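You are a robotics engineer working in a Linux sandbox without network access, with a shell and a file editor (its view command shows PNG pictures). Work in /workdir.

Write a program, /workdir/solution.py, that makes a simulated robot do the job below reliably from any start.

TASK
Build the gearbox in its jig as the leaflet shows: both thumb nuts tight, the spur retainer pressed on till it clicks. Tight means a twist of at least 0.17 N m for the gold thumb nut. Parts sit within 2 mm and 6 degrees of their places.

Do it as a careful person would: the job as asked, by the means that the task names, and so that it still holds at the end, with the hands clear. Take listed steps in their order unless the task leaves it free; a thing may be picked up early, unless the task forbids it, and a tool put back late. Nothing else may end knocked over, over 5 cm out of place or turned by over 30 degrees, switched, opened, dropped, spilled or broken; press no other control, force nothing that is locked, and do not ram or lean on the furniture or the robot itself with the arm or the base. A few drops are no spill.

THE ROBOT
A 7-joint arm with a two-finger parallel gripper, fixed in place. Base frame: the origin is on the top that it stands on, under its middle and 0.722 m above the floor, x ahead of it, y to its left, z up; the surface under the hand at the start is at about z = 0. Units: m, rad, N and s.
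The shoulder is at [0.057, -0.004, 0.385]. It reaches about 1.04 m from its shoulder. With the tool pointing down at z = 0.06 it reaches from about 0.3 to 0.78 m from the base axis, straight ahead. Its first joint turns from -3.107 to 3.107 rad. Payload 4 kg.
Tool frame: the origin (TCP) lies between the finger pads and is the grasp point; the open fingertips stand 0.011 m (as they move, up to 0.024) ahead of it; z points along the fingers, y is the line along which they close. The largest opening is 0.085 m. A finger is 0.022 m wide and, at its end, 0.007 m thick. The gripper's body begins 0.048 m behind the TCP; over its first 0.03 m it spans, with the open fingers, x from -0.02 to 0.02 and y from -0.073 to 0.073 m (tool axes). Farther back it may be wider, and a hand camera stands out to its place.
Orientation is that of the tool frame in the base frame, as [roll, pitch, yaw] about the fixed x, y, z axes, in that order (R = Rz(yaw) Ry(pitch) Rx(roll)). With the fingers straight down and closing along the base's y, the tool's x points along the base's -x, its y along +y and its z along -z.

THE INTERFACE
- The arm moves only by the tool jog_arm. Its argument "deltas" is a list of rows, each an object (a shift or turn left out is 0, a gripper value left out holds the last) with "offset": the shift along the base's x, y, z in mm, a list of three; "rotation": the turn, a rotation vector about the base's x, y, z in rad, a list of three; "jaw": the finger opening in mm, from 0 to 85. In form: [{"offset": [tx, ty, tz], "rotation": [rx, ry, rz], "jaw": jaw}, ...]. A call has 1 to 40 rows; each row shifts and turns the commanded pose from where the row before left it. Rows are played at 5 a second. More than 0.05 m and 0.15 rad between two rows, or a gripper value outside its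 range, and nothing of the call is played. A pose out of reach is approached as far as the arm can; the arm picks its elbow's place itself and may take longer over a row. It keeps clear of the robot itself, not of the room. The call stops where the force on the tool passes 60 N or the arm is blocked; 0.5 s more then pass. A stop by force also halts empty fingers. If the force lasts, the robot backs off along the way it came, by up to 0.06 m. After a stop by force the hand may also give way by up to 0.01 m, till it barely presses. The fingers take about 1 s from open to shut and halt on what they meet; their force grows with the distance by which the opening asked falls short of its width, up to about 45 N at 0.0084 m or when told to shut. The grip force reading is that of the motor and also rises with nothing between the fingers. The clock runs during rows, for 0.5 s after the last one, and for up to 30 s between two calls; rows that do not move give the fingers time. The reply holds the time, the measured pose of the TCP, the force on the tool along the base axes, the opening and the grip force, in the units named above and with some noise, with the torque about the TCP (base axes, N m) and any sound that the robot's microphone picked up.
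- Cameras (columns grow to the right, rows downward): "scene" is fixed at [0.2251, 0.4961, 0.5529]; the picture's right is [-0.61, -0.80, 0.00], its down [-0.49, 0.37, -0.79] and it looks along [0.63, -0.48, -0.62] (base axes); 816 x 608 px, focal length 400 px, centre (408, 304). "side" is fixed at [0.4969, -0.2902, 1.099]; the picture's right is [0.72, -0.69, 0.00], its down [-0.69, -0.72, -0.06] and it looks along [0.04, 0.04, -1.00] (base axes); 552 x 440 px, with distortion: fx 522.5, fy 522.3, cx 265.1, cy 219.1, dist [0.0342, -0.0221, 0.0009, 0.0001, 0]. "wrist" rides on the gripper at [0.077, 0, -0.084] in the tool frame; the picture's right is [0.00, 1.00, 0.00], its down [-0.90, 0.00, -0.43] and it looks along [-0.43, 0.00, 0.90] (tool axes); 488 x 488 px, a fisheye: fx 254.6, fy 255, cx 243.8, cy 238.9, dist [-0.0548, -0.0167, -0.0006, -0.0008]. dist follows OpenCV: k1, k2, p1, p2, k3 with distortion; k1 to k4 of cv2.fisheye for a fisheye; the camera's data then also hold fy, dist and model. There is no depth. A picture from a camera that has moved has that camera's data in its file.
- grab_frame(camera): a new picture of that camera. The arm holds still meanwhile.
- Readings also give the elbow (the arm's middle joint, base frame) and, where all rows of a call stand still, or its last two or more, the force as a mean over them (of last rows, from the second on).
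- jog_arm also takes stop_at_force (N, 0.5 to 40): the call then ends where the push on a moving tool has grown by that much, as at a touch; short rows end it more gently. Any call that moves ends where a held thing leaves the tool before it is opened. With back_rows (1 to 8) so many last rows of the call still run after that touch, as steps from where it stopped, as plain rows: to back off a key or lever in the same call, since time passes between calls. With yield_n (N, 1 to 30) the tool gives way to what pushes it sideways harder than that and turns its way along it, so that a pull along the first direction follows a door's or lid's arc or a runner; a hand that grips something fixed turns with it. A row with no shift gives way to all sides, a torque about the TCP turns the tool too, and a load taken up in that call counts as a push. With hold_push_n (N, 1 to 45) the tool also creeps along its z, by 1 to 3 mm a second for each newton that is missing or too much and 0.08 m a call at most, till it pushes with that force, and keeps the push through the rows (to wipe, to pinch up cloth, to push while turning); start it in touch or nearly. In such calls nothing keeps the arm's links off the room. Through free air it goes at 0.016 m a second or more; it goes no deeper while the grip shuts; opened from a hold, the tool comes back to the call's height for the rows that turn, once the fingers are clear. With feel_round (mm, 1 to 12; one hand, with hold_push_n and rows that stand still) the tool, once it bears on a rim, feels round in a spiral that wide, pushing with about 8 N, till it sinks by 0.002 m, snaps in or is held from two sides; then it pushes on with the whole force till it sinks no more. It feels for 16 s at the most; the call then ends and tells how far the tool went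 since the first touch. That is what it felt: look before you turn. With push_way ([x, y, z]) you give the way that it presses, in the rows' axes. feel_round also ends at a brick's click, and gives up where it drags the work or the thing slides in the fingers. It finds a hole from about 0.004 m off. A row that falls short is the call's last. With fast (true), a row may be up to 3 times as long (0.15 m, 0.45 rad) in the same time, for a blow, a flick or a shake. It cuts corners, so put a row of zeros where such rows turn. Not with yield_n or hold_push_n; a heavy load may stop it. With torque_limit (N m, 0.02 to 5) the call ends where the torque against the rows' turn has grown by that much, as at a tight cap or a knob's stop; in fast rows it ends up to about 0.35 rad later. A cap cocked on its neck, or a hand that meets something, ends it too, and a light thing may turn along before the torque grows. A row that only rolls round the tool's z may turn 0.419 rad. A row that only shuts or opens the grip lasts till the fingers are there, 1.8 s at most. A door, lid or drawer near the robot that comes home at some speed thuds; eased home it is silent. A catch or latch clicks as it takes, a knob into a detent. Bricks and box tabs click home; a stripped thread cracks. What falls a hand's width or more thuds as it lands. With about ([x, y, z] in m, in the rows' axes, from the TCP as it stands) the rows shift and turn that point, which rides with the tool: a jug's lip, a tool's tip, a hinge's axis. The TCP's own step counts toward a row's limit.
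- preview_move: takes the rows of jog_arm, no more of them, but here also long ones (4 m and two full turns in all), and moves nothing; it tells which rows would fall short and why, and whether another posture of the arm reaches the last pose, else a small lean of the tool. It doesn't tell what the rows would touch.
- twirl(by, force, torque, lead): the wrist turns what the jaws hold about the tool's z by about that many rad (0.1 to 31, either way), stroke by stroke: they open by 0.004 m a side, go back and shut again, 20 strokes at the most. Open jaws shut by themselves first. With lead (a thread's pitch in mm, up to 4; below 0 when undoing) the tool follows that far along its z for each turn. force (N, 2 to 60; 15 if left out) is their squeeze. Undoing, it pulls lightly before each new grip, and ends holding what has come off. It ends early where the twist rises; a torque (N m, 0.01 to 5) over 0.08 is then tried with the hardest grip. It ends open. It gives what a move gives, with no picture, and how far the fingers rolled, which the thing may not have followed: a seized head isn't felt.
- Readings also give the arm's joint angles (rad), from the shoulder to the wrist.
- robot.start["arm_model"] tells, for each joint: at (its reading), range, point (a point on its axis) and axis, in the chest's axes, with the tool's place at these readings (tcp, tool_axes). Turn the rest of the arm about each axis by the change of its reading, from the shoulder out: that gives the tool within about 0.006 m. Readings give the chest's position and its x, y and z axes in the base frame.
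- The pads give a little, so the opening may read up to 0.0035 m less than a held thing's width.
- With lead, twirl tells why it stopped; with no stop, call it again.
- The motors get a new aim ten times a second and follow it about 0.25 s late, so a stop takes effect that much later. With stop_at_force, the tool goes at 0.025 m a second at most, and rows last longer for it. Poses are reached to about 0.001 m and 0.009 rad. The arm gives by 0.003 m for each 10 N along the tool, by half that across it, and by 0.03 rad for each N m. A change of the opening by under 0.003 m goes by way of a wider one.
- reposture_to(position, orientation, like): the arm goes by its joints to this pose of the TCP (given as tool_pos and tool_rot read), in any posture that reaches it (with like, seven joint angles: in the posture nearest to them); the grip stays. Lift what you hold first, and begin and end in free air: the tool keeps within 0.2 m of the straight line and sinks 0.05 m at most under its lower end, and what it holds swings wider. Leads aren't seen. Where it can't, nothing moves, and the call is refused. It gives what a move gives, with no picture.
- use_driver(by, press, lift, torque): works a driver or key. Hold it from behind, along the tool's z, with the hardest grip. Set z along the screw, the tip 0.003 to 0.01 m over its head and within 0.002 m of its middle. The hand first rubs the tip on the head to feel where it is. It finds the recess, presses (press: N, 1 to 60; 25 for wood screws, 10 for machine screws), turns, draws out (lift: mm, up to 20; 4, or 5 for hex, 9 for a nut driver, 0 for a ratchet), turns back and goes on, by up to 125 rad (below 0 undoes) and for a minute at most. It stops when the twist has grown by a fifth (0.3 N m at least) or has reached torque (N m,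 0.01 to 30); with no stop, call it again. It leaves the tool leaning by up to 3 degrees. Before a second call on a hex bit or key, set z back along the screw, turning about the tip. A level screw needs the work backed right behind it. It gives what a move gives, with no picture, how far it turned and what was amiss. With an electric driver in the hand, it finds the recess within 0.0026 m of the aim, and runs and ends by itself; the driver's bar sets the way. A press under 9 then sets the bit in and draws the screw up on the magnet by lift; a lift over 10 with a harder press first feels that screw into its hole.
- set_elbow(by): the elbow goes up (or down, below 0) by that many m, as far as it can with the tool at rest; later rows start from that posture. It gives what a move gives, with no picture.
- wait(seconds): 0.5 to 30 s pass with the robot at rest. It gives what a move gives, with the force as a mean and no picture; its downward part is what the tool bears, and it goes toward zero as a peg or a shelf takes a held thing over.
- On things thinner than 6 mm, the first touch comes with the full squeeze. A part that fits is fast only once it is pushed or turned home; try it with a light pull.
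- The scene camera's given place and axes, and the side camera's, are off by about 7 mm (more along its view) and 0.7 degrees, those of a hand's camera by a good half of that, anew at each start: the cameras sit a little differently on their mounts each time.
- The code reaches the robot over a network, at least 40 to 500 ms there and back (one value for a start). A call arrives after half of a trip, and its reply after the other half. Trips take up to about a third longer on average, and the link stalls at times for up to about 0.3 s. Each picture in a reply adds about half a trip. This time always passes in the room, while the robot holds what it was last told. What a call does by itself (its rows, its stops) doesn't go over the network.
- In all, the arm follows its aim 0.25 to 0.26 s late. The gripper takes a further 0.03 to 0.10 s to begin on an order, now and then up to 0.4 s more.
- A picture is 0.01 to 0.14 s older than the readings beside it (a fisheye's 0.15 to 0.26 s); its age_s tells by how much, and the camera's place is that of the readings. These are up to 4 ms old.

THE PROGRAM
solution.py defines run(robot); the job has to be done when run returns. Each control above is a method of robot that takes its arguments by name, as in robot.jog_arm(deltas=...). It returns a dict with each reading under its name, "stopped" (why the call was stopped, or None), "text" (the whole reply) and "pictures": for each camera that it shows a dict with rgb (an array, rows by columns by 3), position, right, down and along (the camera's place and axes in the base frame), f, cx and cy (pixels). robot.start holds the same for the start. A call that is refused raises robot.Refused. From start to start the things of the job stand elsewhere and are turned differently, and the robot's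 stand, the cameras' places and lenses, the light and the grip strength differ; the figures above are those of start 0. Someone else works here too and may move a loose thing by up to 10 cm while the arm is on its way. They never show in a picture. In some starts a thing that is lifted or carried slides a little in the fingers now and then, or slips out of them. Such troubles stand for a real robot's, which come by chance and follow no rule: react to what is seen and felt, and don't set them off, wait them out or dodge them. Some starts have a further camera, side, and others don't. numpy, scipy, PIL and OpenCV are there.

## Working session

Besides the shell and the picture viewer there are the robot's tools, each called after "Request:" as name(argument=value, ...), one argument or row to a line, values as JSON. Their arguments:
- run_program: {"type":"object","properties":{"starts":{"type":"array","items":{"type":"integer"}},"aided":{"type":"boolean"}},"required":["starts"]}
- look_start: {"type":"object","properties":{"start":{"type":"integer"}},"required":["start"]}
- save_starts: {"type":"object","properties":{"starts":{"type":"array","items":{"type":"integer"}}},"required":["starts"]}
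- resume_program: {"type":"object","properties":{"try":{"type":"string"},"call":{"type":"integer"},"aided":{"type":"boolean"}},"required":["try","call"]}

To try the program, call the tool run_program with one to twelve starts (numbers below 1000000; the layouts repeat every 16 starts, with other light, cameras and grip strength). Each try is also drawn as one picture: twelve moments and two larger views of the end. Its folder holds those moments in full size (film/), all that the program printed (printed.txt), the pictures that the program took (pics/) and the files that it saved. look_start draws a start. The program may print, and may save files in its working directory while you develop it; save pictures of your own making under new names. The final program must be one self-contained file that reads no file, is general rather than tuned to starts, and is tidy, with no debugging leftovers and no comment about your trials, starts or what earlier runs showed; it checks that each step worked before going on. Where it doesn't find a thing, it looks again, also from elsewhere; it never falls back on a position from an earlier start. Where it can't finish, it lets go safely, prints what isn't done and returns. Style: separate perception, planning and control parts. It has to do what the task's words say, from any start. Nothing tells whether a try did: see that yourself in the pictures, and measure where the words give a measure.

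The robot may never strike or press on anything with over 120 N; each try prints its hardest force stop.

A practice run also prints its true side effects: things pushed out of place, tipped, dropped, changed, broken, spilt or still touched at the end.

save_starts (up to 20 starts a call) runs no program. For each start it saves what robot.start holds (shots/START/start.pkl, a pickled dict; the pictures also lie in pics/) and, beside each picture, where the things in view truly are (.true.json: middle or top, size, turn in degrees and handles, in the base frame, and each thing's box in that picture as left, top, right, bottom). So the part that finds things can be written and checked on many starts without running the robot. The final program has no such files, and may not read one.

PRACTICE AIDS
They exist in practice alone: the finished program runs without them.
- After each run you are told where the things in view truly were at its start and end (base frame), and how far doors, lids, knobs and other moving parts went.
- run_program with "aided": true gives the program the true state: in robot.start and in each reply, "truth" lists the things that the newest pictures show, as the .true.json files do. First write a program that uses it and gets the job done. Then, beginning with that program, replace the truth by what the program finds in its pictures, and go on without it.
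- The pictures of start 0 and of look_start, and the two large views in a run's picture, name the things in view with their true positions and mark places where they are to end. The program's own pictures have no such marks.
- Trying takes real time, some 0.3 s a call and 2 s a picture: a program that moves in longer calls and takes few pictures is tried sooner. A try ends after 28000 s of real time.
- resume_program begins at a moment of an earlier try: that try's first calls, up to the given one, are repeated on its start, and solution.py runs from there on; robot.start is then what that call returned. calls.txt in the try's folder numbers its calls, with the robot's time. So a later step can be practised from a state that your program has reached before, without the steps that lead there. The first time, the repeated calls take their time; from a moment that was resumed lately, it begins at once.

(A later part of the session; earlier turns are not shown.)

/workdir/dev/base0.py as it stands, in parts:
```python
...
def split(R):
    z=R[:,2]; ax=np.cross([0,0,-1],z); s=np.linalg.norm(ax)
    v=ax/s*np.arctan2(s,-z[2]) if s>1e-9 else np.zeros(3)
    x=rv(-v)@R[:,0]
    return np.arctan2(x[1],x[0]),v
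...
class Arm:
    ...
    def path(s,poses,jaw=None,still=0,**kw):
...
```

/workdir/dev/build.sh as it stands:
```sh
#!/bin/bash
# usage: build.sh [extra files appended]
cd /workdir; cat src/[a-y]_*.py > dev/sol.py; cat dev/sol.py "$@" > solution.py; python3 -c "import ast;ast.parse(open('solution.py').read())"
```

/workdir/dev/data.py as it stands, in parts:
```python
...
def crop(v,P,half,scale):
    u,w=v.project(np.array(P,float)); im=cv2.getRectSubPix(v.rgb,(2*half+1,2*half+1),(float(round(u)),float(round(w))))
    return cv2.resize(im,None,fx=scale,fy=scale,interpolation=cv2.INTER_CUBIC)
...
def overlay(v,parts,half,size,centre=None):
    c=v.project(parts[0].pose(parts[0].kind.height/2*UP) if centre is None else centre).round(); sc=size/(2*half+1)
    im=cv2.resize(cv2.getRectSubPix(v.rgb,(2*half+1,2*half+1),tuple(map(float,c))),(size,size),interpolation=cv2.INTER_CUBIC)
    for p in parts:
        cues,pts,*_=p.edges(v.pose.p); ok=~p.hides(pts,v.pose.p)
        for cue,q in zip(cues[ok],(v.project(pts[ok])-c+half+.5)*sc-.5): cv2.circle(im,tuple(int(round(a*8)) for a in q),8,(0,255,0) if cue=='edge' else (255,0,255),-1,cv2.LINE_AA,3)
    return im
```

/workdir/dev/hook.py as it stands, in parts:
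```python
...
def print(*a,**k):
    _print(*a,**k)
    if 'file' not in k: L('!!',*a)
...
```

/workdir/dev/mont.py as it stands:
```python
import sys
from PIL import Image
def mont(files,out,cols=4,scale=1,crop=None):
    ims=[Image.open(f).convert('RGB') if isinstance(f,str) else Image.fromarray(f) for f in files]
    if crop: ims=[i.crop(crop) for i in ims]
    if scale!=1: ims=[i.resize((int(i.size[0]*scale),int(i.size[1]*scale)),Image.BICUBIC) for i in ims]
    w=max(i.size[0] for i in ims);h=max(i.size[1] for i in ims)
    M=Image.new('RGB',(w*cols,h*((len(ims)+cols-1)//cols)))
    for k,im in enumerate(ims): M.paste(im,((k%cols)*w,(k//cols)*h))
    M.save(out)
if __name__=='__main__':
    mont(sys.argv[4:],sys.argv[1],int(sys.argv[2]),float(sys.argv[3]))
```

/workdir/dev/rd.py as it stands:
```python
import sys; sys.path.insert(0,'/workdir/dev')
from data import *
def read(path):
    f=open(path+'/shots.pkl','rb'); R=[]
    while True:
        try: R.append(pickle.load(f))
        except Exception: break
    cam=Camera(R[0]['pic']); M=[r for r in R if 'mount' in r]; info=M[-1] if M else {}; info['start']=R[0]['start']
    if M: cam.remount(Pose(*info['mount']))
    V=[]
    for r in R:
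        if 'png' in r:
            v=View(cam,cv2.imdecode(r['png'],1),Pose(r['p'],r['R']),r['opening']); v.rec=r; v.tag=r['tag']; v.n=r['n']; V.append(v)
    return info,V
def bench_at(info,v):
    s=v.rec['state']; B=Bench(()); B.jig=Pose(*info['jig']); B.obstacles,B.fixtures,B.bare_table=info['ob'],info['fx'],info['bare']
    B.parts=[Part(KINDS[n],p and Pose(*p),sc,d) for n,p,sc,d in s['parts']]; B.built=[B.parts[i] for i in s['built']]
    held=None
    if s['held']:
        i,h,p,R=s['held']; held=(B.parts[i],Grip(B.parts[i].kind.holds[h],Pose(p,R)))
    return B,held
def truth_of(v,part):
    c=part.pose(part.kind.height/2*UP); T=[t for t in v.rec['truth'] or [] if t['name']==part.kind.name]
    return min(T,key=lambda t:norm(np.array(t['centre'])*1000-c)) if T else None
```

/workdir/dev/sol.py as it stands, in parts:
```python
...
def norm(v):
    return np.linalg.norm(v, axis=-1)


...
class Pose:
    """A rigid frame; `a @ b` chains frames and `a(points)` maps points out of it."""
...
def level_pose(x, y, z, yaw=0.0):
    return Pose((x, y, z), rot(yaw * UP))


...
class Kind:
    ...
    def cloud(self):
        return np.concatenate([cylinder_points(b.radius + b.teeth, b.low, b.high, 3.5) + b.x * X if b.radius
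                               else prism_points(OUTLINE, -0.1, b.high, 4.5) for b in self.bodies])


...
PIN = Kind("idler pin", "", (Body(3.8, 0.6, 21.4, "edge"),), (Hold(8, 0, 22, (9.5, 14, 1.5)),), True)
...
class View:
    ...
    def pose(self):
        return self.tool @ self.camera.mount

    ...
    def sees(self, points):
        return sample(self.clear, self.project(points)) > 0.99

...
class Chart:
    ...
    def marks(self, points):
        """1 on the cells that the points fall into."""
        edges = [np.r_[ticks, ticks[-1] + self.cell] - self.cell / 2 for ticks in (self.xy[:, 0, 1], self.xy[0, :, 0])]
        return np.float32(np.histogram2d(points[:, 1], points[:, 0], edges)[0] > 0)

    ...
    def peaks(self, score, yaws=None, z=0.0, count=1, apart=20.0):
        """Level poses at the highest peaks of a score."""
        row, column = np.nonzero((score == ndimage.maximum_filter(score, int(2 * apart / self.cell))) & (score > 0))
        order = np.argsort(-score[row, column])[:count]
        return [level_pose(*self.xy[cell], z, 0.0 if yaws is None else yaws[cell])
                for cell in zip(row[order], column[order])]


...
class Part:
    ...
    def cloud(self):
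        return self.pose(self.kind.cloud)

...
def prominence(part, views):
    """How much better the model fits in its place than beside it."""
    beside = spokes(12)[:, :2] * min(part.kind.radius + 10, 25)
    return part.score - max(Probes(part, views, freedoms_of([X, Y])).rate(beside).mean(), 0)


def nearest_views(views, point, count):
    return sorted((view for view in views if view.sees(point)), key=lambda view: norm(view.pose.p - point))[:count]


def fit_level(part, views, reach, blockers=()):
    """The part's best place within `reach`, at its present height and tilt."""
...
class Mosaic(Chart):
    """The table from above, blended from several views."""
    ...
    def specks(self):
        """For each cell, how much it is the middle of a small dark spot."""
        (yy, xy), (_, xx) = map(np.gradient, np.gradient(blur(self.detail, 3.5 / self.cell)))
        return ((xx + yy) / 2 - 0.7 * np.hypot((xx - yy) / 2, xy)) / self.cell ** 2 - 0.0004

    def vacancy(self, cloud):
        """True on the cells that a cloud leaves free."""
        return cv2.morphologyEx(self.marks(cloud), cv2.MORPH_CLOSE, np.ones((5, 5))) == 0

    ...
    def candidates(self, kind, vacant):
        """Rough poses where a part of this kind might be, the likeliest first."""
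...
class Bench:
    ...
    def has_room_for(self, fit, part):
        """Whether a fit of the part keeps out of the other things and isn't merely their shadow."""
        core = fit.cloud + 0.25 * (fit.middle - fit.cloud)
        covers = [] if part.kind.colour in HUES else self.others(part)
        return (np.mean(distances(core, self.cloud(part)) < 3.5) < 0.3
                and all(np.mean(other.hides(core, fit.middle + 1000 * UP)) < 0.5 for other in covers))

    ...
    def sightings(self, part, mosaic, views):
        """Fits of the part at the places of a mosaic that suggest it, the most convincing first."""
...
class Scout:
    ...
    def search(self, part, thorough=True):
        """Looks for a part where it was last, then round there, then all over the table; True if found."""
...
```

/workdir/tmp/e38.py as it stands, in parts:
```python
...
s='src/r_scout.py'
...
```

```bash
cd /workdir && cp -r src tmp/src_016; ls runs | grep 016; cat dev/data.py; cat dev/scan.py; cat tmp/ed.py; grep -n -A12 "===== 3" runs/016_start36/log.txt | cut -c1-220 | head -40; cat tmp/t59.py
```

```text
016_start33
016_start34
016_start36
016_start37
016_start38
016_start39
016_start40
016_start41
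016_start42
016_start44
016_start45
016_start47
import sys,pickle,time,glob; sys.path.insert(0,'/workdir/dev')
from sol import *
from mont import mont
np.set_printoptions(precision=2,suppress=True,linewidth=200)
def load(path):
    info,log=pickle.load(open(path+'/shots.pkl','rb')); cam=Camera(info['pic']); cam.remount(Pose(*info['mount']))
    V=[]
    for l in log:
        v=View(cam,l['rgb'],Pose(l['p'],l['R']),l['opening']); v.tag=l['tag']; v.rec=l; V.append(v)
    return info,Pose(*info['jig']),V
def crop(v,P,half,scale):
    u,w=v.project(np.array(P,float)); im=cv2.getRectSubPix(v.rgb,(2*half+1,2*half+1),(float(round(u)),float(round(w))))
    return cv2.resize(im,None,fx=scale,fy=scale,interpolation=cv2.INTER_CUBIC)
RUNS=['runs/010_start0']+[f'runs/011_start{s}' for s in (1,2,3,5,6,7,9,10,11,13,14)]
KINDS={k.name:k for k in (CASE,COVER,BLUE_BEARING,RED_BEARING,PIN,IDLER,DIFF,SHAFT,NUT,SLIPPER,SPUR,RETAINER)}
def overlay(v,parts,half,size,centre=None):
    c=v.project(parts[0].pose(parts[0].kind.height/2*UP) if centre is None else centre).round(); sc=size/(2*half+1)
    im=cv2.resize(cv2.getRectSubPix(v.rgb,(2*half+1,2*half+1),tuple(map(float,c))),(size,size),interpolation=cv2.INTER_CUBIC)
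    for p in parts:
        cues,pts,*_=p.edges(v.pose.p); ok=~p.hides(pts,v.pose.p)
        for cue,q in zip(cues[ok],(v.project(pts[ok])-c+half+.5)*sc-.5): cv2.circle(im,tuple(int(round(a*8)) for a in q),8,(0,255,0) if cue=='edge' else (255,0,255),-1,cv2.LINE_AA,3)
    return im
# near misses of a run: python3 dev/scan.py 015
import sys,glob,re,numpy as np
for f in sorted(glob.glob(f'/workdir/runs/{sys.argv[1]}_start*/log.txt'),key=lambda f:int(re.findall(r'start(\d+)',f)[0])):
    out=[]; step='map'; seen=set()
    for l in open(f):
        m=None
        if '=====' in l: step=l.split()[2]
        elif '!!' in l: m=l.split('!!')[1].strip().split(': ')[-1][:28]
        elif 'feel_round' in l: m='feel'
        elif 'SLID' in l and 'open 0.' not in l: m='slid'+re.sub(r'\s+',' ',re.search(r'\[.*\] tilt \d+',l).group())
        elif 'held #' in l and 'swing 0' not in l: m=re.search(r'swing \d+',l).group()
        elif 'creep False' in l or 'REFUSED' in l or 'place shift' in l: m=re.sub(r'\s+',' ',l[7:48])
        elif 'gearbox #' in l and float(re.search(r' s(-?[\d.]+)',l).group(1))<.36: m='gb'+re.search(r' s(-?[\d.]+)',l).group()
        elif ('refit' in l) and 'True' in l and 'ERR' in l:
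            e=np.array(re.search(r'ERR \[(.*?)\]',l).group(1).split(),float); s=float(re.search(r' s(-?[\d.]+) at',l).group(1))
            if np.hypot(*e[:2])>1.6 or abs(e[2])>1.4 or s<.3: m=f"{l.split()[3][:5]} s{s} {e}"
        elif 'inspect' in l and 'False' in l: m='insF'
        if m: out.append(f'{step}:{m}')
    print(re.findall(r'start(\d+)',f)[0],' | '.join(f'{o} x{out.count(o)}' if out.count(o)>1 else o for o in dict.fromkeys(out)))
import sys
def sub(f,a,b,n=1):
    s=open('/workdir/'+f).read(); assert s.count(a)==n,(f,a[:60],s.count(a)); open('/workdir/'+f,'w').write(s.replace(a,b))
def cut(f,a,b,new):
    s=open('/workdir/'+f).read(); assert s.count(a)==1,(f,a,s.count(a)); i=s.index(a); j=s.index(b,i) if b else len(s)
    open('/workdir/'+f,'w').write(s[:i]+new+s[j:])
39: 387.4 ===== 3 idler pin call 218 cpu 76
40- 387.4  plan OTHER gearbox cover direct False w 59 lean 0 tip 2.0 q [ 0.6  0.9  0.   2.  -0.   0.2 -2. ]
41- 409.7   refit #49 confirm True gearbox cover s0.67 at [391.9 191.2  15.5] tilt 0 ERR [-0.1  0.2 -0.5] ttilt 0 dyaw 0.2
42- 418.8   grasp True 59 58.9 24.2 F [ 0.1 -0.2  0.4]
43- 422.9   held #50 swing 0 s0.32  [-0.8  0.3 -1.1] ttilt 0 dyaw -0.8
44- 430.9   touch [ 0.2 -0.1  7.4] F [-1.  -0.3 -0.5]
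45- 433.6 !! idler pin: there is no room to take hold of it
46- 471.6  inspect #53 idler pin True guess [243.7 236.8   3.8] 0.00 | idler pin s0.37 at [255.5 241.7   3.8] tilt 90 ERR [-594.5  386.7   -7.2] ttilt 0
47- 471.6 !! idler pin: there is no room to take hold of it
48- 514.2  inspect #56 idler pin True guess [255.7 241.9   3.8] 0.00 | idler pin s0.33 at [256.  239.3   3.8] tilt 90 ERR [-594.   384.3   -7.2] ttilt 0
49- 514.2 !! idler pin: there is no room to take hold of it
50- 556.0  inspect #59 idler pin True guess [256.2 239.5   3.8] 0.00 | idler pin s0.31 at [256.  239.3   3.8] tilt 90 ERR [-594.   384.3   -7.2] ttilt 0
51- 556.0 !! idler pin: there is no room to take hold of it
import sys; sys.argv=['x','0.06','1','0','1']
src=open('/workdir/dev/mock.py').read().replace("for s,w in W.items():","""
_pm=sol.plan_move
def pm(b,sw,p,place,tool):
    r=_pm(b,sw,p,place,tool)
    if r is None:
        sp=sw(p); print(p.middle,p.pose.axis,free_spots(b,p,0,4),[(o.kind.name,round(distances(p.middle,o.cloud))) for o in b.neighbours(p,p.middle)])
        src=equals(p.kind,p.pose)+spins(p.pose@overturned(p.kind))
        print(sorted({round(np.degrees(g.lean)) for c,g in grips(p.kind) if plan_handhold(sp,src,g,tool,True)[1] is not None}))
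        for s in free_spots(b,p,0,4): print(s,sorted({round(np.degrees(g.lean)) for c,g in grips(p.kind) if plan_handhold(sp,spins(Pose(s),12),g,tool,False)[1] is not None}))
        raise SystemExit
    return r
sol.plan_move=pm
for s,w in W.items():""")
exec(src)
```

```bash
cd /workdir && cut -c1-230 runs/016_start36/log.txt | sed -n '1,38p;50,80p'
```

```text
  82.1 mapped jig [ 520.3 -103.3   12. ] -45.1 bare 0 cpu 7
 126.8  inspect #20 differential gear True guess [650.2 -60.3  14. ] 0.00 | differential gear s0.53 at [650.5 -60.   21. ] tilt 0 ERR [ 0.5 -1.   0. ] ttilt 0
 142.6  inspect #22 top shaft True guess [ 427.4 -161.8   14. ] 0.00 | top shaft s0.57 at [ 427.2 -162.6   30.8] tilt 0 ERR [ 0.2  0.4 -0.2] ttilt 0
 157.8  inspect #24 gearbox case True guess [560.6  56.    4.5] 0.00 | gearbox case s0.52 at [560.5  56.1  25.5] tilt 0 ERR [-0.5  0.1 -0.5] ttilt 0 dyaw 0.2
 170.4  inspect #26 idler gear True guess [ 705.2 -337.1    6. ] 0.00 | idler gear s0.60 at [ 705.2 -337.1    6. ] tilt 0 ERR [ 0.2 -0.1  0. ] ttilt 0
 180.0  inspect #28 idler pin False guess [ 564.5 -304.1   11. ] 0.00 | idler pin s-0.05 at [ 557.1 -301.9   10.7] tilt 0 ERR [-292.9 -156.9   -0.3] ttilt 0
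 210.7  inspect #31 idler pin True guess [249.8 231.6  11. ] 0.23 | idler pin s0.30 at [243.5 237.    3.8] tilt 90 ERR [-606.5  382.    -7.2] ttilt 0
 210.7 mapped jig [ 520.3 -103.3   12. ] -45.1 bare 661 cpu 56
 210.7 ===== 0 gearbox case call 104 cpu 56
 210.7  plan  direct True w 16 lean 0 tip 10.2 q [ 0.1  1.   0.   1.7 -0.   0.5 -0.7]
 220.3   refit #32 confirm True gearbox case s0.55 at [561.   56.7  25.5] tilt 0 ERR [ 0.   0.7 -0.5] ttilt 0 dyaw 0.1
 230.6   grasp True 16 16.0 24.7 F [ 0.2 -0.1  0.1]
 233.0   SLID jog_arm t 234.8 [ -8.5 -17.3  43.9] tilt 0 open 27.5
 234.8 !! FORCED DROP gearbox case at [-46.3  77.5  32.6]
 234.8 !! gearbox case: forced
 244.7  inspect #34 gearbox case False guess [551.8  20.5   4.5] 0.00 | gearbox case s0.13 at [542.1   9.8  25.5] tilt 0 ERR [-3.9  6.8 -0.5] ttilt 0 dyaw -1.4
 273.0  inspect #38 gearbox case True guess [546.1   3.1   4.5] 0.37 | gearbox case s0.49 at [546.    3.2  25.5] tilt 0 ERR [ 0.   0.2 -0.5] ttilt 0 dyaw 0.2
 273.0  plan  direct True w 16 lean 0 tip 10.2 q [ 0.   1.   0.   1.7 -0.   0.4 -0.6]
 281.1   refit #39 confirm True gearbox case s0.53 at [546.4   3.3  25.5] tilt 0 ERR [ 0.4  0.3 -0.5] ttilt 0 dyaw 0.2
 289.9   grasp True 16 15.8 24.7 F [-0.3 -0.1  0.2]
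 294.7   held #40 swing 0 s0.44  [ 0.6  0.4 -0.7] ttilt 0 dyaw 0.0
 305.1   touch [ 0.1 -0.7  2.7] F [ 0.3  0.1 -1.1]
 314.7   gearbox #42 True 2 s0.53 play [ 0.8 -0.4]  ERR [ 0.5 -0.1 -0.5] ttilt 0 dyaw -0.2
 314.7   refit #42 check_seated True gearbox case s0.53 at [ 520.5 -104.1   37.5] tilt 0 ERR [ 0.5 -0.1 -0.5] ttilt 0 dyaw -0.3
 314.7 ===== 1 large blue bearing call 165 cpu 72
 314.7  plan  direct True w 28 lean 0 tip 3.6 q [-0.6  0.9  0.   2.1 -0.   0.1 -1.2]
 322.8   refit #43 confirm True large blue bearing s0.63 at [ 365.1 -195.1    4. ] tilt 0 ERR [ 0.1 -0.1  0. ] ttilt 0
 330.8   grasp True 28 27.7 24.7 F [0.  0.3 0.2]
 345.2   touch [ 0.2 -0.6  3.3] F [-0.1  0.   0.5]
 352.5   gearbox #45 True 2 s0.52 play [ 0.8 -0.4]  ERR [ 0.5 -0.1 -0.5] ttilt 0 dyaw -0.3
 352.5   refit #45 check_seated True large blue bearing s0.68 at [ 543.8 -127.7   25. ] tilt 0 ERR [-0.2  0.3  0. ] ttilt 0
 352.5 ===== 2 small red bearing call 192 cpu 74
 352.5  plan  direct True w 22 lean 0 tip 3.6 q [-0.4  1.   0.   1.8 -0.   0.4 -1.6]
 358.4   refit #46 confirm True small red bearing s0.64 at [ 493.1 -193.3    4. ] tilt 0 ERR [ 0.1 -0.3  0. ] ttilt 0
 368.7   grasp True 22 22.3 24.2 F [ 0.1 -0.1  0.3]
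 379.5   touch [0.2 0.3 3.6] F [-1.1  0.6  0. ]
 387.4   gearbox #48 True 2 s0.53 play [ 0.7 -0.1]  ERR [-0.3  0.1 -0.5] ttilt 0 dyaw -0.8
 387.4   refit #48 check_seated True small red bearing s0.65 at [497.1 -79.3  25. ] tilt 0 ERR [ 0.1 -0.3  0. ] ttilt 0
 556.0  inspect #59 idler pin True guess [256.2 239.5   3.8] 0.00 | idler pin s0.31 at [256.  239.3   3.8] tilt 90 ERR [-594.   384.3   -7.2] ttilt 0
 556.0 !! idler pin: there is no room to take hold of it
 598.8  inspect #62 idler pin True guess [256.2 239.5   3.8] 0.00 | idler pin s0.33 at [256.  239.1   3.8] tilt 90 ERR [-594.   384.1   -7.2] ttilt 0
 598.8 !! idler pin: there is no room to take hold of it
 642.0  inspect #65 idler pin True guess [256.2 239.3   3.8] 0.00 | idler pin s0.32 at [255.9 239.1   3.8] tilt 90 ERR [-594.1  384.1   -7.2] ttilt 0
 642.0 !! idler pin: there is no room to take hold of it
 683.7  inspect #68 idler pin True guess [256.1 239.3   3.8] 0.00 | idler pin s0.32 at [254.8 238.2   3.8] tilt 90 ERR [-595.2  383.2   -7.2] ttilt 0
 683.7 !! idler pin: there is no room to take hold of it
 726.2  inspect #71 idler pin True guess [255.1 238.4   3.8] 0.00 | idler pin s0.32 at [256.1 239.3   3.8] tilt 90 ERR [-593.9  384.3   -7.2] ttilt 0
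 726.2 !! idler pin: there is no room to take hold of it
 726.2 !! Stopped because the idler pin could not be built in. Not built in: idler pin, idler gear, differential gear, top shaft, gearbox cover, gold thumb nut, gold thumb nut, large blue bearing, small red bearing, slipper plate,
 742.5 end cpu 223
```

```bash
cd /workdir && cat tmp/t56.py; cat dev/mont.py; dev/build.sh; cat > tmp/t60.py <<'E'
import sys; sys.path.insert(0,'/workdir/dev')
from rd import *
info,V=read('/workdir/runs/016_start36')
P=np.array([850,-145,11.])
ims=[]
for v in V[:19]:
    if v.sees(P): 
        im=crop(v,P,30,5); cv2.putText(im,f'{v.n} d{norm(v.pose.p-P):.0f}',(3,15),0,.5,(255,0,0),1); ims.append(im)
for n in (29,30,31): ims.append(crop(V[n],[245,237,4],30,5))
W=5; ims+= [ims[0]*0]*(-len(ims)%W)
cv2.imwrite('/workdir/tmp/a.png',np.vstack([np.hstack(ims[i:i+W]) for i in range(0,len(ims),W)])[...,::-1])
E
python3 tmp/t60.py
```

```text
# survey test over logged runs: python3 tmp/t56.py half
import sys; sys.path.insert(0,'/workdir/dev')
from rd import *
import sol
cv2.setNumThreads(1)
R=sorted(glob.glob('runs/01[2456789]_start*')+glob.glob('runs/02*_start*'),reverse=True)
if len(sys.argv)>2: R=[r for r in R if any(r.startswith('runs/'+a) for a in sys.argv[2:])]
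for r in R[int(sys.argv[1])::2]:
    info,V=read(r); jig=Pose(*info['jig']); t0=time.time()
    S=[v for v in V if v.tag.startswith('stereo')][::2]+[v for v in V if v.tag.startswith('calib')]
    TT=[t for v in S for t in v.rec['truth'] or []]
    if not TT: continue
    B=Bench((COVER,SPUR,SLIPPER,BLUE_BEARING,BLUE_BEARING,RED_BEARING,RED_BEARING,RETAINER,NUT,NUT,DIFF,SHAFT,CASE,IDLER,PIN))
    B.obstacles=info['ob']; M=Mosaic(S,B.obstacles,jig.p,540); rack=find_rack(M,S,jig); B.fixtures=joined([rack,jig(JIG_CLOUD)]); o=[]
    for part in B.parts:
        kind=part.kind; T=[np.array(t['centre'])*1000 for t in TT if t['name']==kind.name] or [np.zeros(3)]
        F=B.sightings(part,M,S); ok=[min(norm((f.pose(kind.height/2*UP)-c)[:2]) for c in T)<12 for f in F]
        if F: part.pose=F[0].pose
        if not F or not ok[0] or F[0].score<.27 or any(f.score>F[0].score-.1 for f,k in zip(F,ok) if not k):
            o.append(kind.name.split()[-2][:3]+kind.name.split()[-1][:2]+' '+' '.join('%d%s%s'%(f.score*100,'t' if f.pose.tilt>.01 else '','' if k else 'x') for f,k in zip(F[:3],ok)))
    print(r[5:],'rack',jig.local(rack.mean(0))[:2].round() if len(rack) else None,'|'.join(o),'%.0fs'%(time.time()-t0),flush=True)
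import sys
from PIL import Image
def mont(files,out,cols=4,scale=1,crop=None):
    ims=[Image.open(f).convert('RGB') if isinstance(f,str) else Image.fromarray(f) for f in files]
    if crop: ims=[i.crop(crop) for i in ims]
    if scale!=1: ims=[i.resize((int(i.size[0]*scale),int(i.size[1]*scale)),Image.BICUBIC) for i in ims]
    w=max(i.size[0] for i in ims);h=max(i.size[1] for i in ims)
    M=Image.new('RGB',(w*cols,h*((len(ims)+cols-1)//cols)))
    for k,im in enumerate(ims): M.paste(im,((k%cols)*w,(k//cols)*h))
    M.save(out)
if __name__=='__main__':
    mont(sys.argv[4:],sys.argv[1],int(sys.argv[2]),float(sys.argv[3]))
```

View /workdir/tmp/a.png

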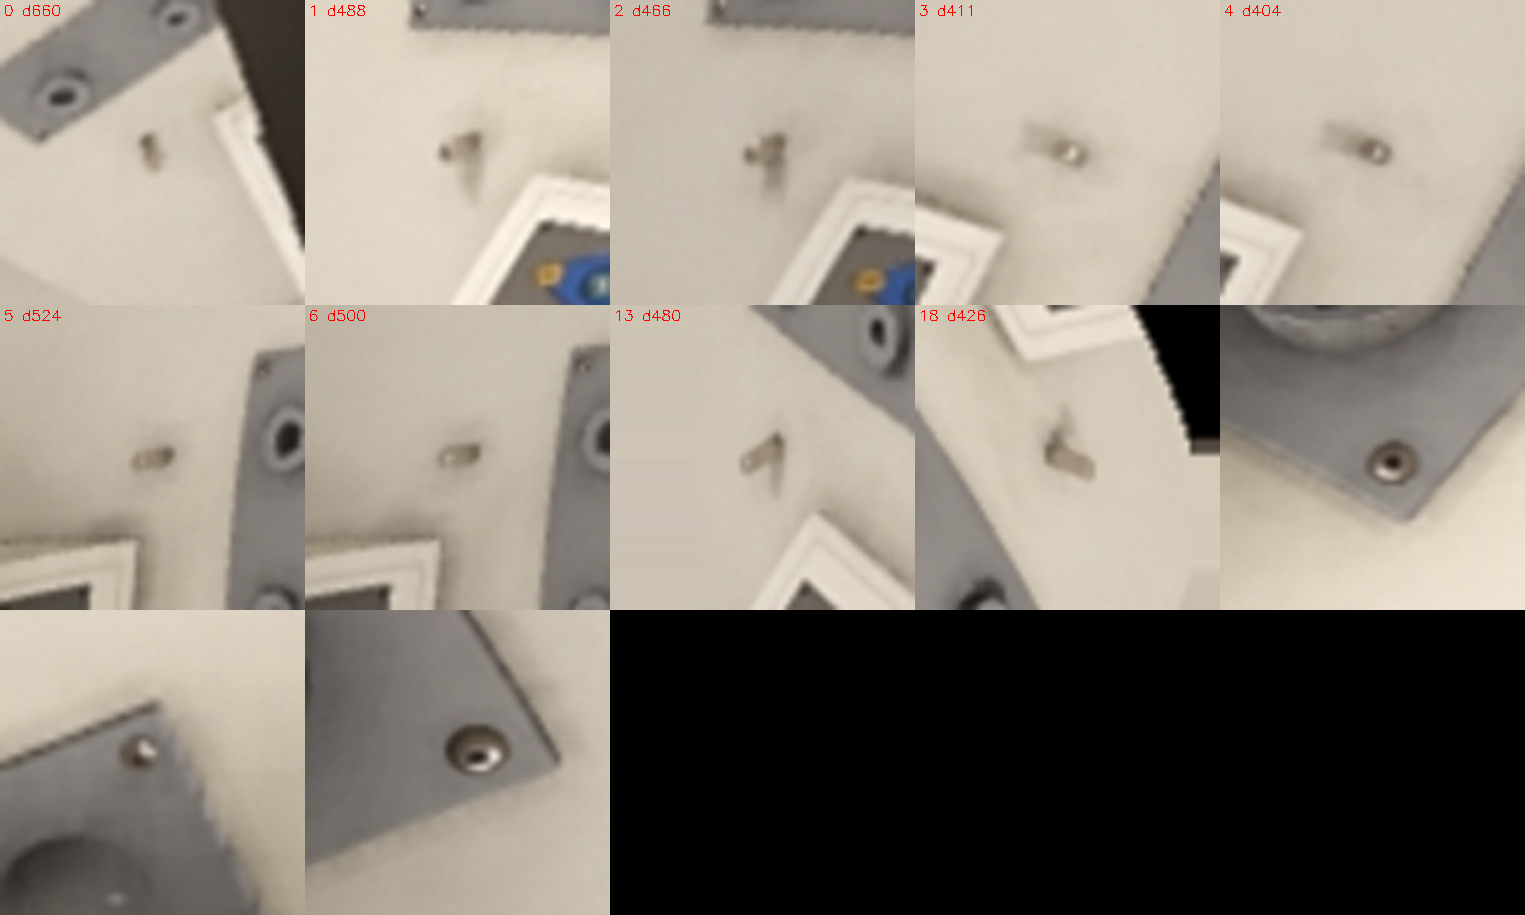

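```bash
cd /workdir && cat > tmp/t60.py <<'E'
import sys; sys.path.insert(0,'/workdir/dev')
from rd import *
info,V=read('/workdir/runs/016_start36')
jig=Pose(*info['jig'])
S=[v for v in V[:19] if v.tag.startswith('map_h')][::2]+[v for v in V if v.tag.startswith('calib')]
print([(v.n,v.tag) for v in V[:32]])
M=Mosaic(S,info['ob'],jig.p,540)
im=np.uint8(np.clip(M.image*200,0,255)); 
im2=im.copy(); im2[M.marks(info['ob'])>0]=(255,0,0); im2[M.marks(info['fx'])>0]=(0,255,0)
mont([V[31].rgb,V[29].rgb,im[::-1],im2[::-1]],'/workdir/tmp/a.png',2,1.3)
E
python3 tmp/t60.py
```

```text
[(0, 'find_jig<map_bench<run<run<<module><_run'), (1, 'map_heights<map_bench<run<run<<module><_'), (2, 'map_heights<map_bench<run<run<<module><_'), (3, 'map_heights<map_bench<run<run<<module><_'), (4, 'map_heights<map_bench<run<run<<module><_'), (5, 'map_heights<map_bench<run<run<<module><_'), (6, 'map_heights<map_bench<run<run<<module><_'), (7, 'map_heights<map_bench<run<run<<module><_'), (8, 'map_heights<map_bench<run<run<<module><_'), (9, 'map_heights<map_bench<run<run<<module><_'), (10, 'map_heights<map_bench<run<run<<module><_'), (11, 'map_heights<map_bench<run<run<<module><_'), (12, 'map_heights<map_bench<run<run<<module><_'), (13, 'calibrate<map_bench<run<run<<module><_ru'), (14, 'calibrate<map_bench<run<run<<module><_ru'), (15, 'calibrate<map_bench<run<run<<module><_ru'), (16, 'calibrate<map_bench<run<run<<module><_ru'), (17, 'calibrate<map_bench<run<run<<module><_ru'), (18, 'calibrate<map_bench<run<run<<module><_ru'), (19, 'inspect<search<take_stock<map_bench<run<'), (20, 'inspect<search<take_stock<map_bench<run<'), (21, 'inspect<search<take_stock<map_bench<run<'), (22, 'inspect<search<take_stock<map_bench<run<'), (23, 'inspect<search<take_stock<map_bench<run<'), (24, 'inspect<search<take_stock<map_bench<run<'),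 (25, 'inspect<search<take_stock<map_bench<run<'), (26, 'inspect<search<take_stock<map_bench<run<'), (27, 'inspect<search<take_stock<map_bench<run<'), (28, 'inspect<search<take_stock<map_bench<run<'), (29, 'inspect<search<take_stock<map_bench<run<'), (30, 'inspect<search<take_stock<map_bench<run<'), (31, 'inspect<search<take_stock<map_bench<run<')]
```

View /workdir/tmp/a.png

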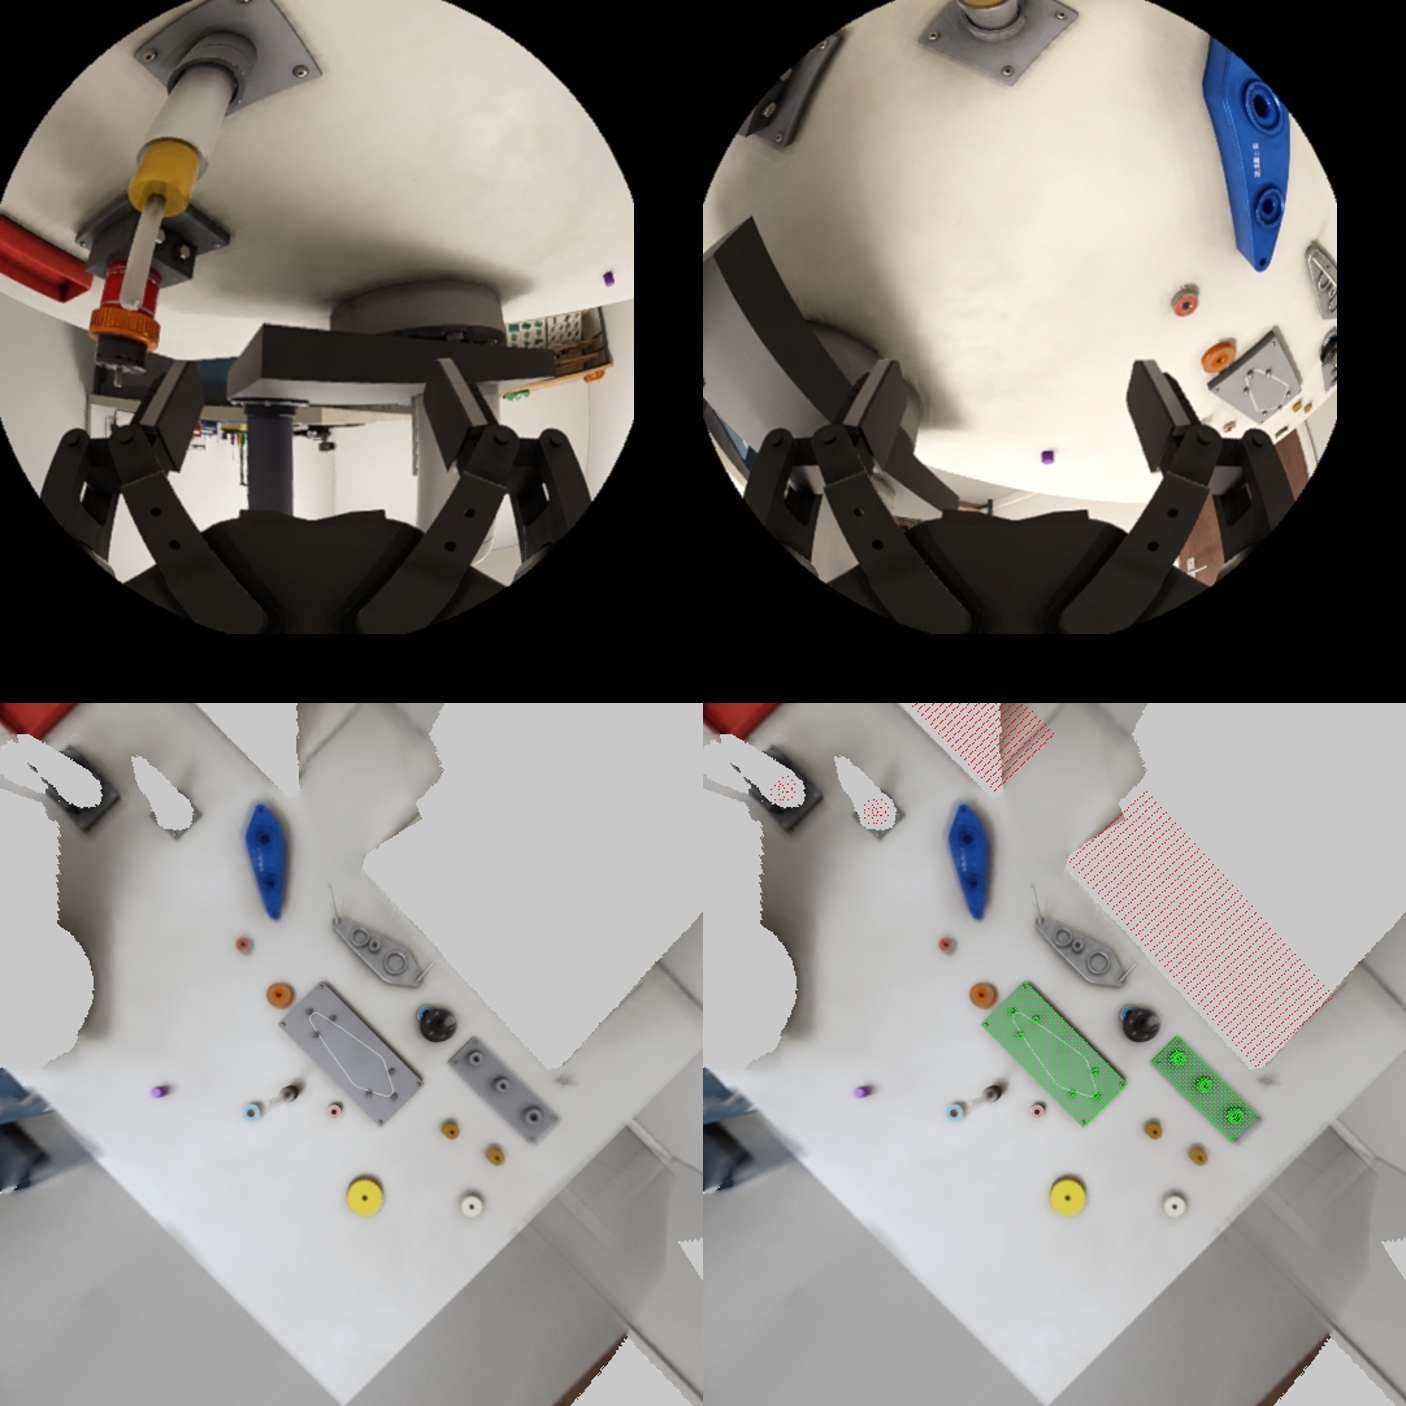

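```bash
cd /workdir && cat > tmp/t61.py <<'E'
import sys; sys.path.insert(0,'/workdir/dev')
from rd import *
info,V=read('/workdir/runs/016_start36')
jig=Pose(*info['jig'])
S=[v for v in V[:19] if v.tag.startswith('map_h')][::2]+[v for v in V if v.tag.startswith('calib')]
M=Mosaic(S,info['ob'],jig.p,540)
B,_=bench_at(info,V[27]); B.gearbox=B.jig
pin=[p for p in B.parts if p.kind is PIN][0]; pin.pose=None
for f in B.sightings(pin,M,S): print(f.middle,f.score,f.pose.tilt)
C=M.candidates(PIN,M.vacancy(B.cloud(pin)))
for i,c in enumerate(C):
    if norm(c.p[:2]-[850,-145])<30:
        W=nearest_views(S,c.p,3); f=fit_level(Part(PIN,c),W,8.5); print(i,c.p,[w.n for w in W],f.middle,f.score,prominence(f,W),B.has_room_for(f,pin))
t=Part(PIN,level_pose(850,-145,0))
for w in V[:19]:
    if w.sees(t.middle): f=fit_level(t,[w],4); print(w.n,f.middle,f.score)
f=fit_level(t,W,4); print(f.middle,f.score)
mont([overlay(w,[t],20,300) for w in W],'tmp/a.png',3)
print([ (x['centre']) for x in V[3].rec['truth'] if x['name']=='idler pin'])
E
python3 tmp/t61.py
```

```text
[ 564.54 -304.12   11.  ] 0.2656941788806584 0.0
[249.76 231.63  11.  ] 0.2334097848393796 0.0
[ 838.64 -203.69   11.  ] 0.21942746879808292 0.0
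[283.07 264.12  11.  ] 0.1892197987002892 0.0
[ 804.58 -237.43   11.  ] 0.17425958357293606 0.0
[ 940.4  -216.16   11.  ] 0.14554436244273838 0.0
[1068.61 -639.72   11.  ] 0.14091910966707125 0.0
0 [ 849.05 -146.13   11.  ] 0.6090727825207367
1 [ 849.59 -145.68   11.  ] 0.647621256988332
2 [ 850.   -145.54   11.  ] 0.6016889613649239
3 [ 848.99 -145.69   11.  ] 0.49354042966863126
4 [ 849.18 -144.97   11.  ] 0.5999876923938172
5 [ 848.71 -146.52   11.  ] 0.5605256614526739
6 [ 849.04 -145.62   11.  ] 0.527554258249828
13 [ 847.33 -145.8    11.  ] 0.5605968505132362
18 [ 847.66 -145.41   11.  ] 0.5440337179629233Traceback (most recent call last):
  File "/workdir/tmp/t61.py", line 17, in <module>
    f=fit_level(t,W,4); print(f.middle,f.score)
                  ^
NameError: name 'W' is not defined. Did you mean: 'w'?
```

```bash
cd /workdir && cat > tmp/t61.py <<'E'
import sys; sys.path.insert(0,'/workdir/dev')
from rd import *
info,V=read('/workdir/runs/016_start36')
jig=Pose(*info['jig'])
S=[v for v in V[:19] if v.tag.startswith('map_h')][::2]+[v for v in V if v.tag.startswith('calib')]
M=Mosaic(S,info['ob'],jig.p,540)
B,_=bench_at(info,V[27]); B.gearbox=B.jig
pin=[p for p in B.parts if p.kind is PIN][0]; pin.pose=None
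vac=M.vacancy(B.cloud(pin))
C=M.peaks(M.specks*vac,count=400,apart=10)
print(len(C),[(i,c.p) for i,c in enumerate(C) if norm(c.p[:2]-[850,-145])<30])
near=norm(M.xy-[850,-145])<15; print(M.specks[near].max(), vac[near].mean())
im=np.uint8(np.clip(M.image*200,0,255)); 
for c in C[:40]: cv2.circle(im,tuple(((c.p[:2]-M.xy[0,0])/2).astype(int).tolist()),4,(255,0,0),1)
d=np.uint8(np.clip(M.detail[...,0]*400+128,0,255)); 
mont([im[::-1],np.dstack([d]*3)[::-1]],'tmp/a.png',2,1.4)
E
python3 tmp/t61.py
```

```text
287 [(59, array([ 840.29, -141.26,    0.  ])), (189, array([ 820.29, -147.26,    0.  ])), (260, array([ 848.29, -115.26,    0.  ]))]
0.0023119063 1.0
```

View /workdir/tmp/a.png

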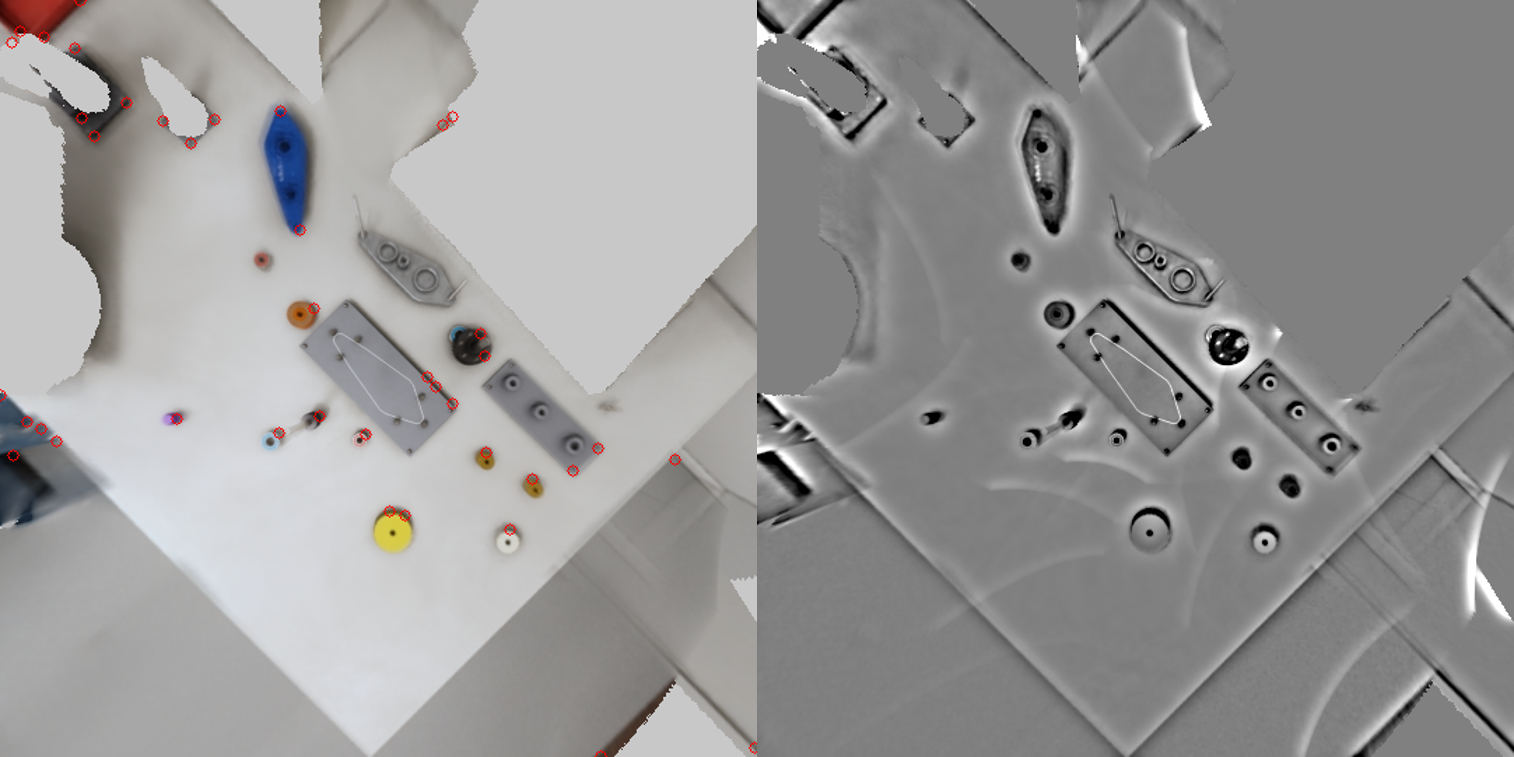

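```bash
cd /workdir && cat > tmp/t62.py <<'E'
import glob,re,numpy as np,collections
D=collections.defaultdict(list)
for f in glob.glob('runs/01[456]_start*/log.txt'):
    seen=set()
    for l in open(f):
        m=re.search(r'inspect #\d+ (.*?) (True|False) .*\| .* s(-?[\d.]+) at .* tilt (\d+) ERR \[(.*?)\] ttilt (\d+)',l)
        if m:
            e=np.array(m.group(5).split(),float); good=np.hypot(*e[:2])<5
            D[m.group(1),good,int(m.group(4))>5].append(float(m.group(3)))
for k in sorted(D): 
    v=sorted(D[k]); print(k,len(v),v[:7] if k[1] else v[-12:])
E
python3 tmp/t62.py
```

```text
('differential gear', np.False_, True) 2 [0.2, 0.26]
('differential gear', np.True_, False) 36 [0.32, 0.39, 0.41, 0.43, 0.44, 0.44, 0.49]
('differential gear', np.True_, True) 13 [0.3, 0.42, 0.42, 0.44, 0.45, 0.45, 0.47]
('gearbox case', np.False_, False) 8 [0.05, 0.06, 0.09, 0.1, 0.12, 0.12, 0.13, 0.15]
('gearbox case', np.True_, False) 36 [0.4, 0.44, 0.44, 0.45, 0.46, 0.47, 0.47]
('gearbox case', np.True_, True) 10 [0.43, 0.46, 0.46, 0.47, 0.47, 0.47, 0.48]
('gearbox cover', np.False_, False) 8 [0.01, 0.01, 0.04, 0.04, 0.09, 0.13, 0.15, 0.16]
('gearbox cover', np.True_, False) 2 [0.48, 0.58]
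('gold thumb nut', np.False_, False) 12 [0.01, 0.01, 0.01, 0.01, 0.02, 0.03, 0.13, 0.15, 0.15, 0.16, 0.18, 0.72]
('gold thumb nut', np.False_, True) 10 [0.05, 0.05, 0.07, 0.07, 0.09, 0.1, 0.1, 0.1, 0.11, 0.21]
('gold thumb nut', np.True_, False) 21 [0.62, 0.62, 0.62, 0.64, 0.67, 0.69, 0.69]
('gold thumb nut', np.True_, True) 5 [0.21, 0.24, 0.47, 0.59, 0.6]
('idler gear', np.True_, False) 25 [0.53, 0.53, 0.53, 0.55, 0.55, 0.55, 0.56]
('idler pin', np.False_, False) 21 [0.19, 0.19, 0.2, 0.23, 0.27, 0.3, 0.3, 0.3, 0.32, 0.33, 0.43, 0.45]
('idler pin', np.False_, True) 19 [0.32, 0.33, 0.33, 0.37, 0.5, 0.51, 0.52, 0.52, 0.53, 0.53, 0.54, 0.54]
('idler pin', np.True_, False) 42 [0.38, 0.4, 0.41, 0.41, 0.41, 0.41, 0.41]
('idler pin', np.True_, True) 20 [0.41, 0.42, 0.43, 0.44, 0.45, 0.47, 0.48]
('large blue bearing', np.False_, False) 7 [0.01, 0.01, 0.01, 0.01, 0.01, 0.02, 0.02]
('large blue bearing', np.False_, True) 2 [0.03, 0.1]
('large blue bearing', np.True_, False) 11 [0.58, 0.59, 0.59, 0.6, 0.6, 0.61, 0.62]
('slipper plate', np.True_, False) 1 [0.55]
('small red bearing', np.False_, False) 9 [0.01, 0.01, 0.01, 0.01, 0.01, 0.01, 0.01, 0.02, 0.19]
('small red bearing', np.False_, True) 11 [0.02, 0.03, 0.05, 0.05, 0.08, 0.12, 0.14, 0.14, 0.14, 0.14, 0.19]
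('small red bearing', np.True_, False) 15 [0.48, 0.6, 0.62, 0.62, 0.63, 0.63, 0.63]
('small red bearing', np.True_, True) 4 [0.35, 0.41, 0.62, 0.67]
('spur retainer', np.False_, False) 5 [0.0, 0.0, 0.0, 0.0, 0.0]
('spur retainer', np.False_, True) 2 [0.0, 0.0]
('spur retainer', np.True_, False) 8 [0.46, 0.58, 0.59, 0.6, 0.61, 0.64, 0.66]
('spur retainer', np.True_, True) 16 [0.58, 0.61, 0.63, 0.63, 0.65, 0.65, 0.66]
('top shaft', np.False_, False) 1 [0.1]
('top shaft', np.True_, False) 29 [0.49, 0.5, 0.53, 0.54, 0.54, 0.56, 0.56]
('top shaft', np.True_, True) 16 [0.38, 0.39, 0.4, 0.4, 0.44, 0.44, 0.46]
('yellow spur gear', np.True_, False) 1 [0.71]
```

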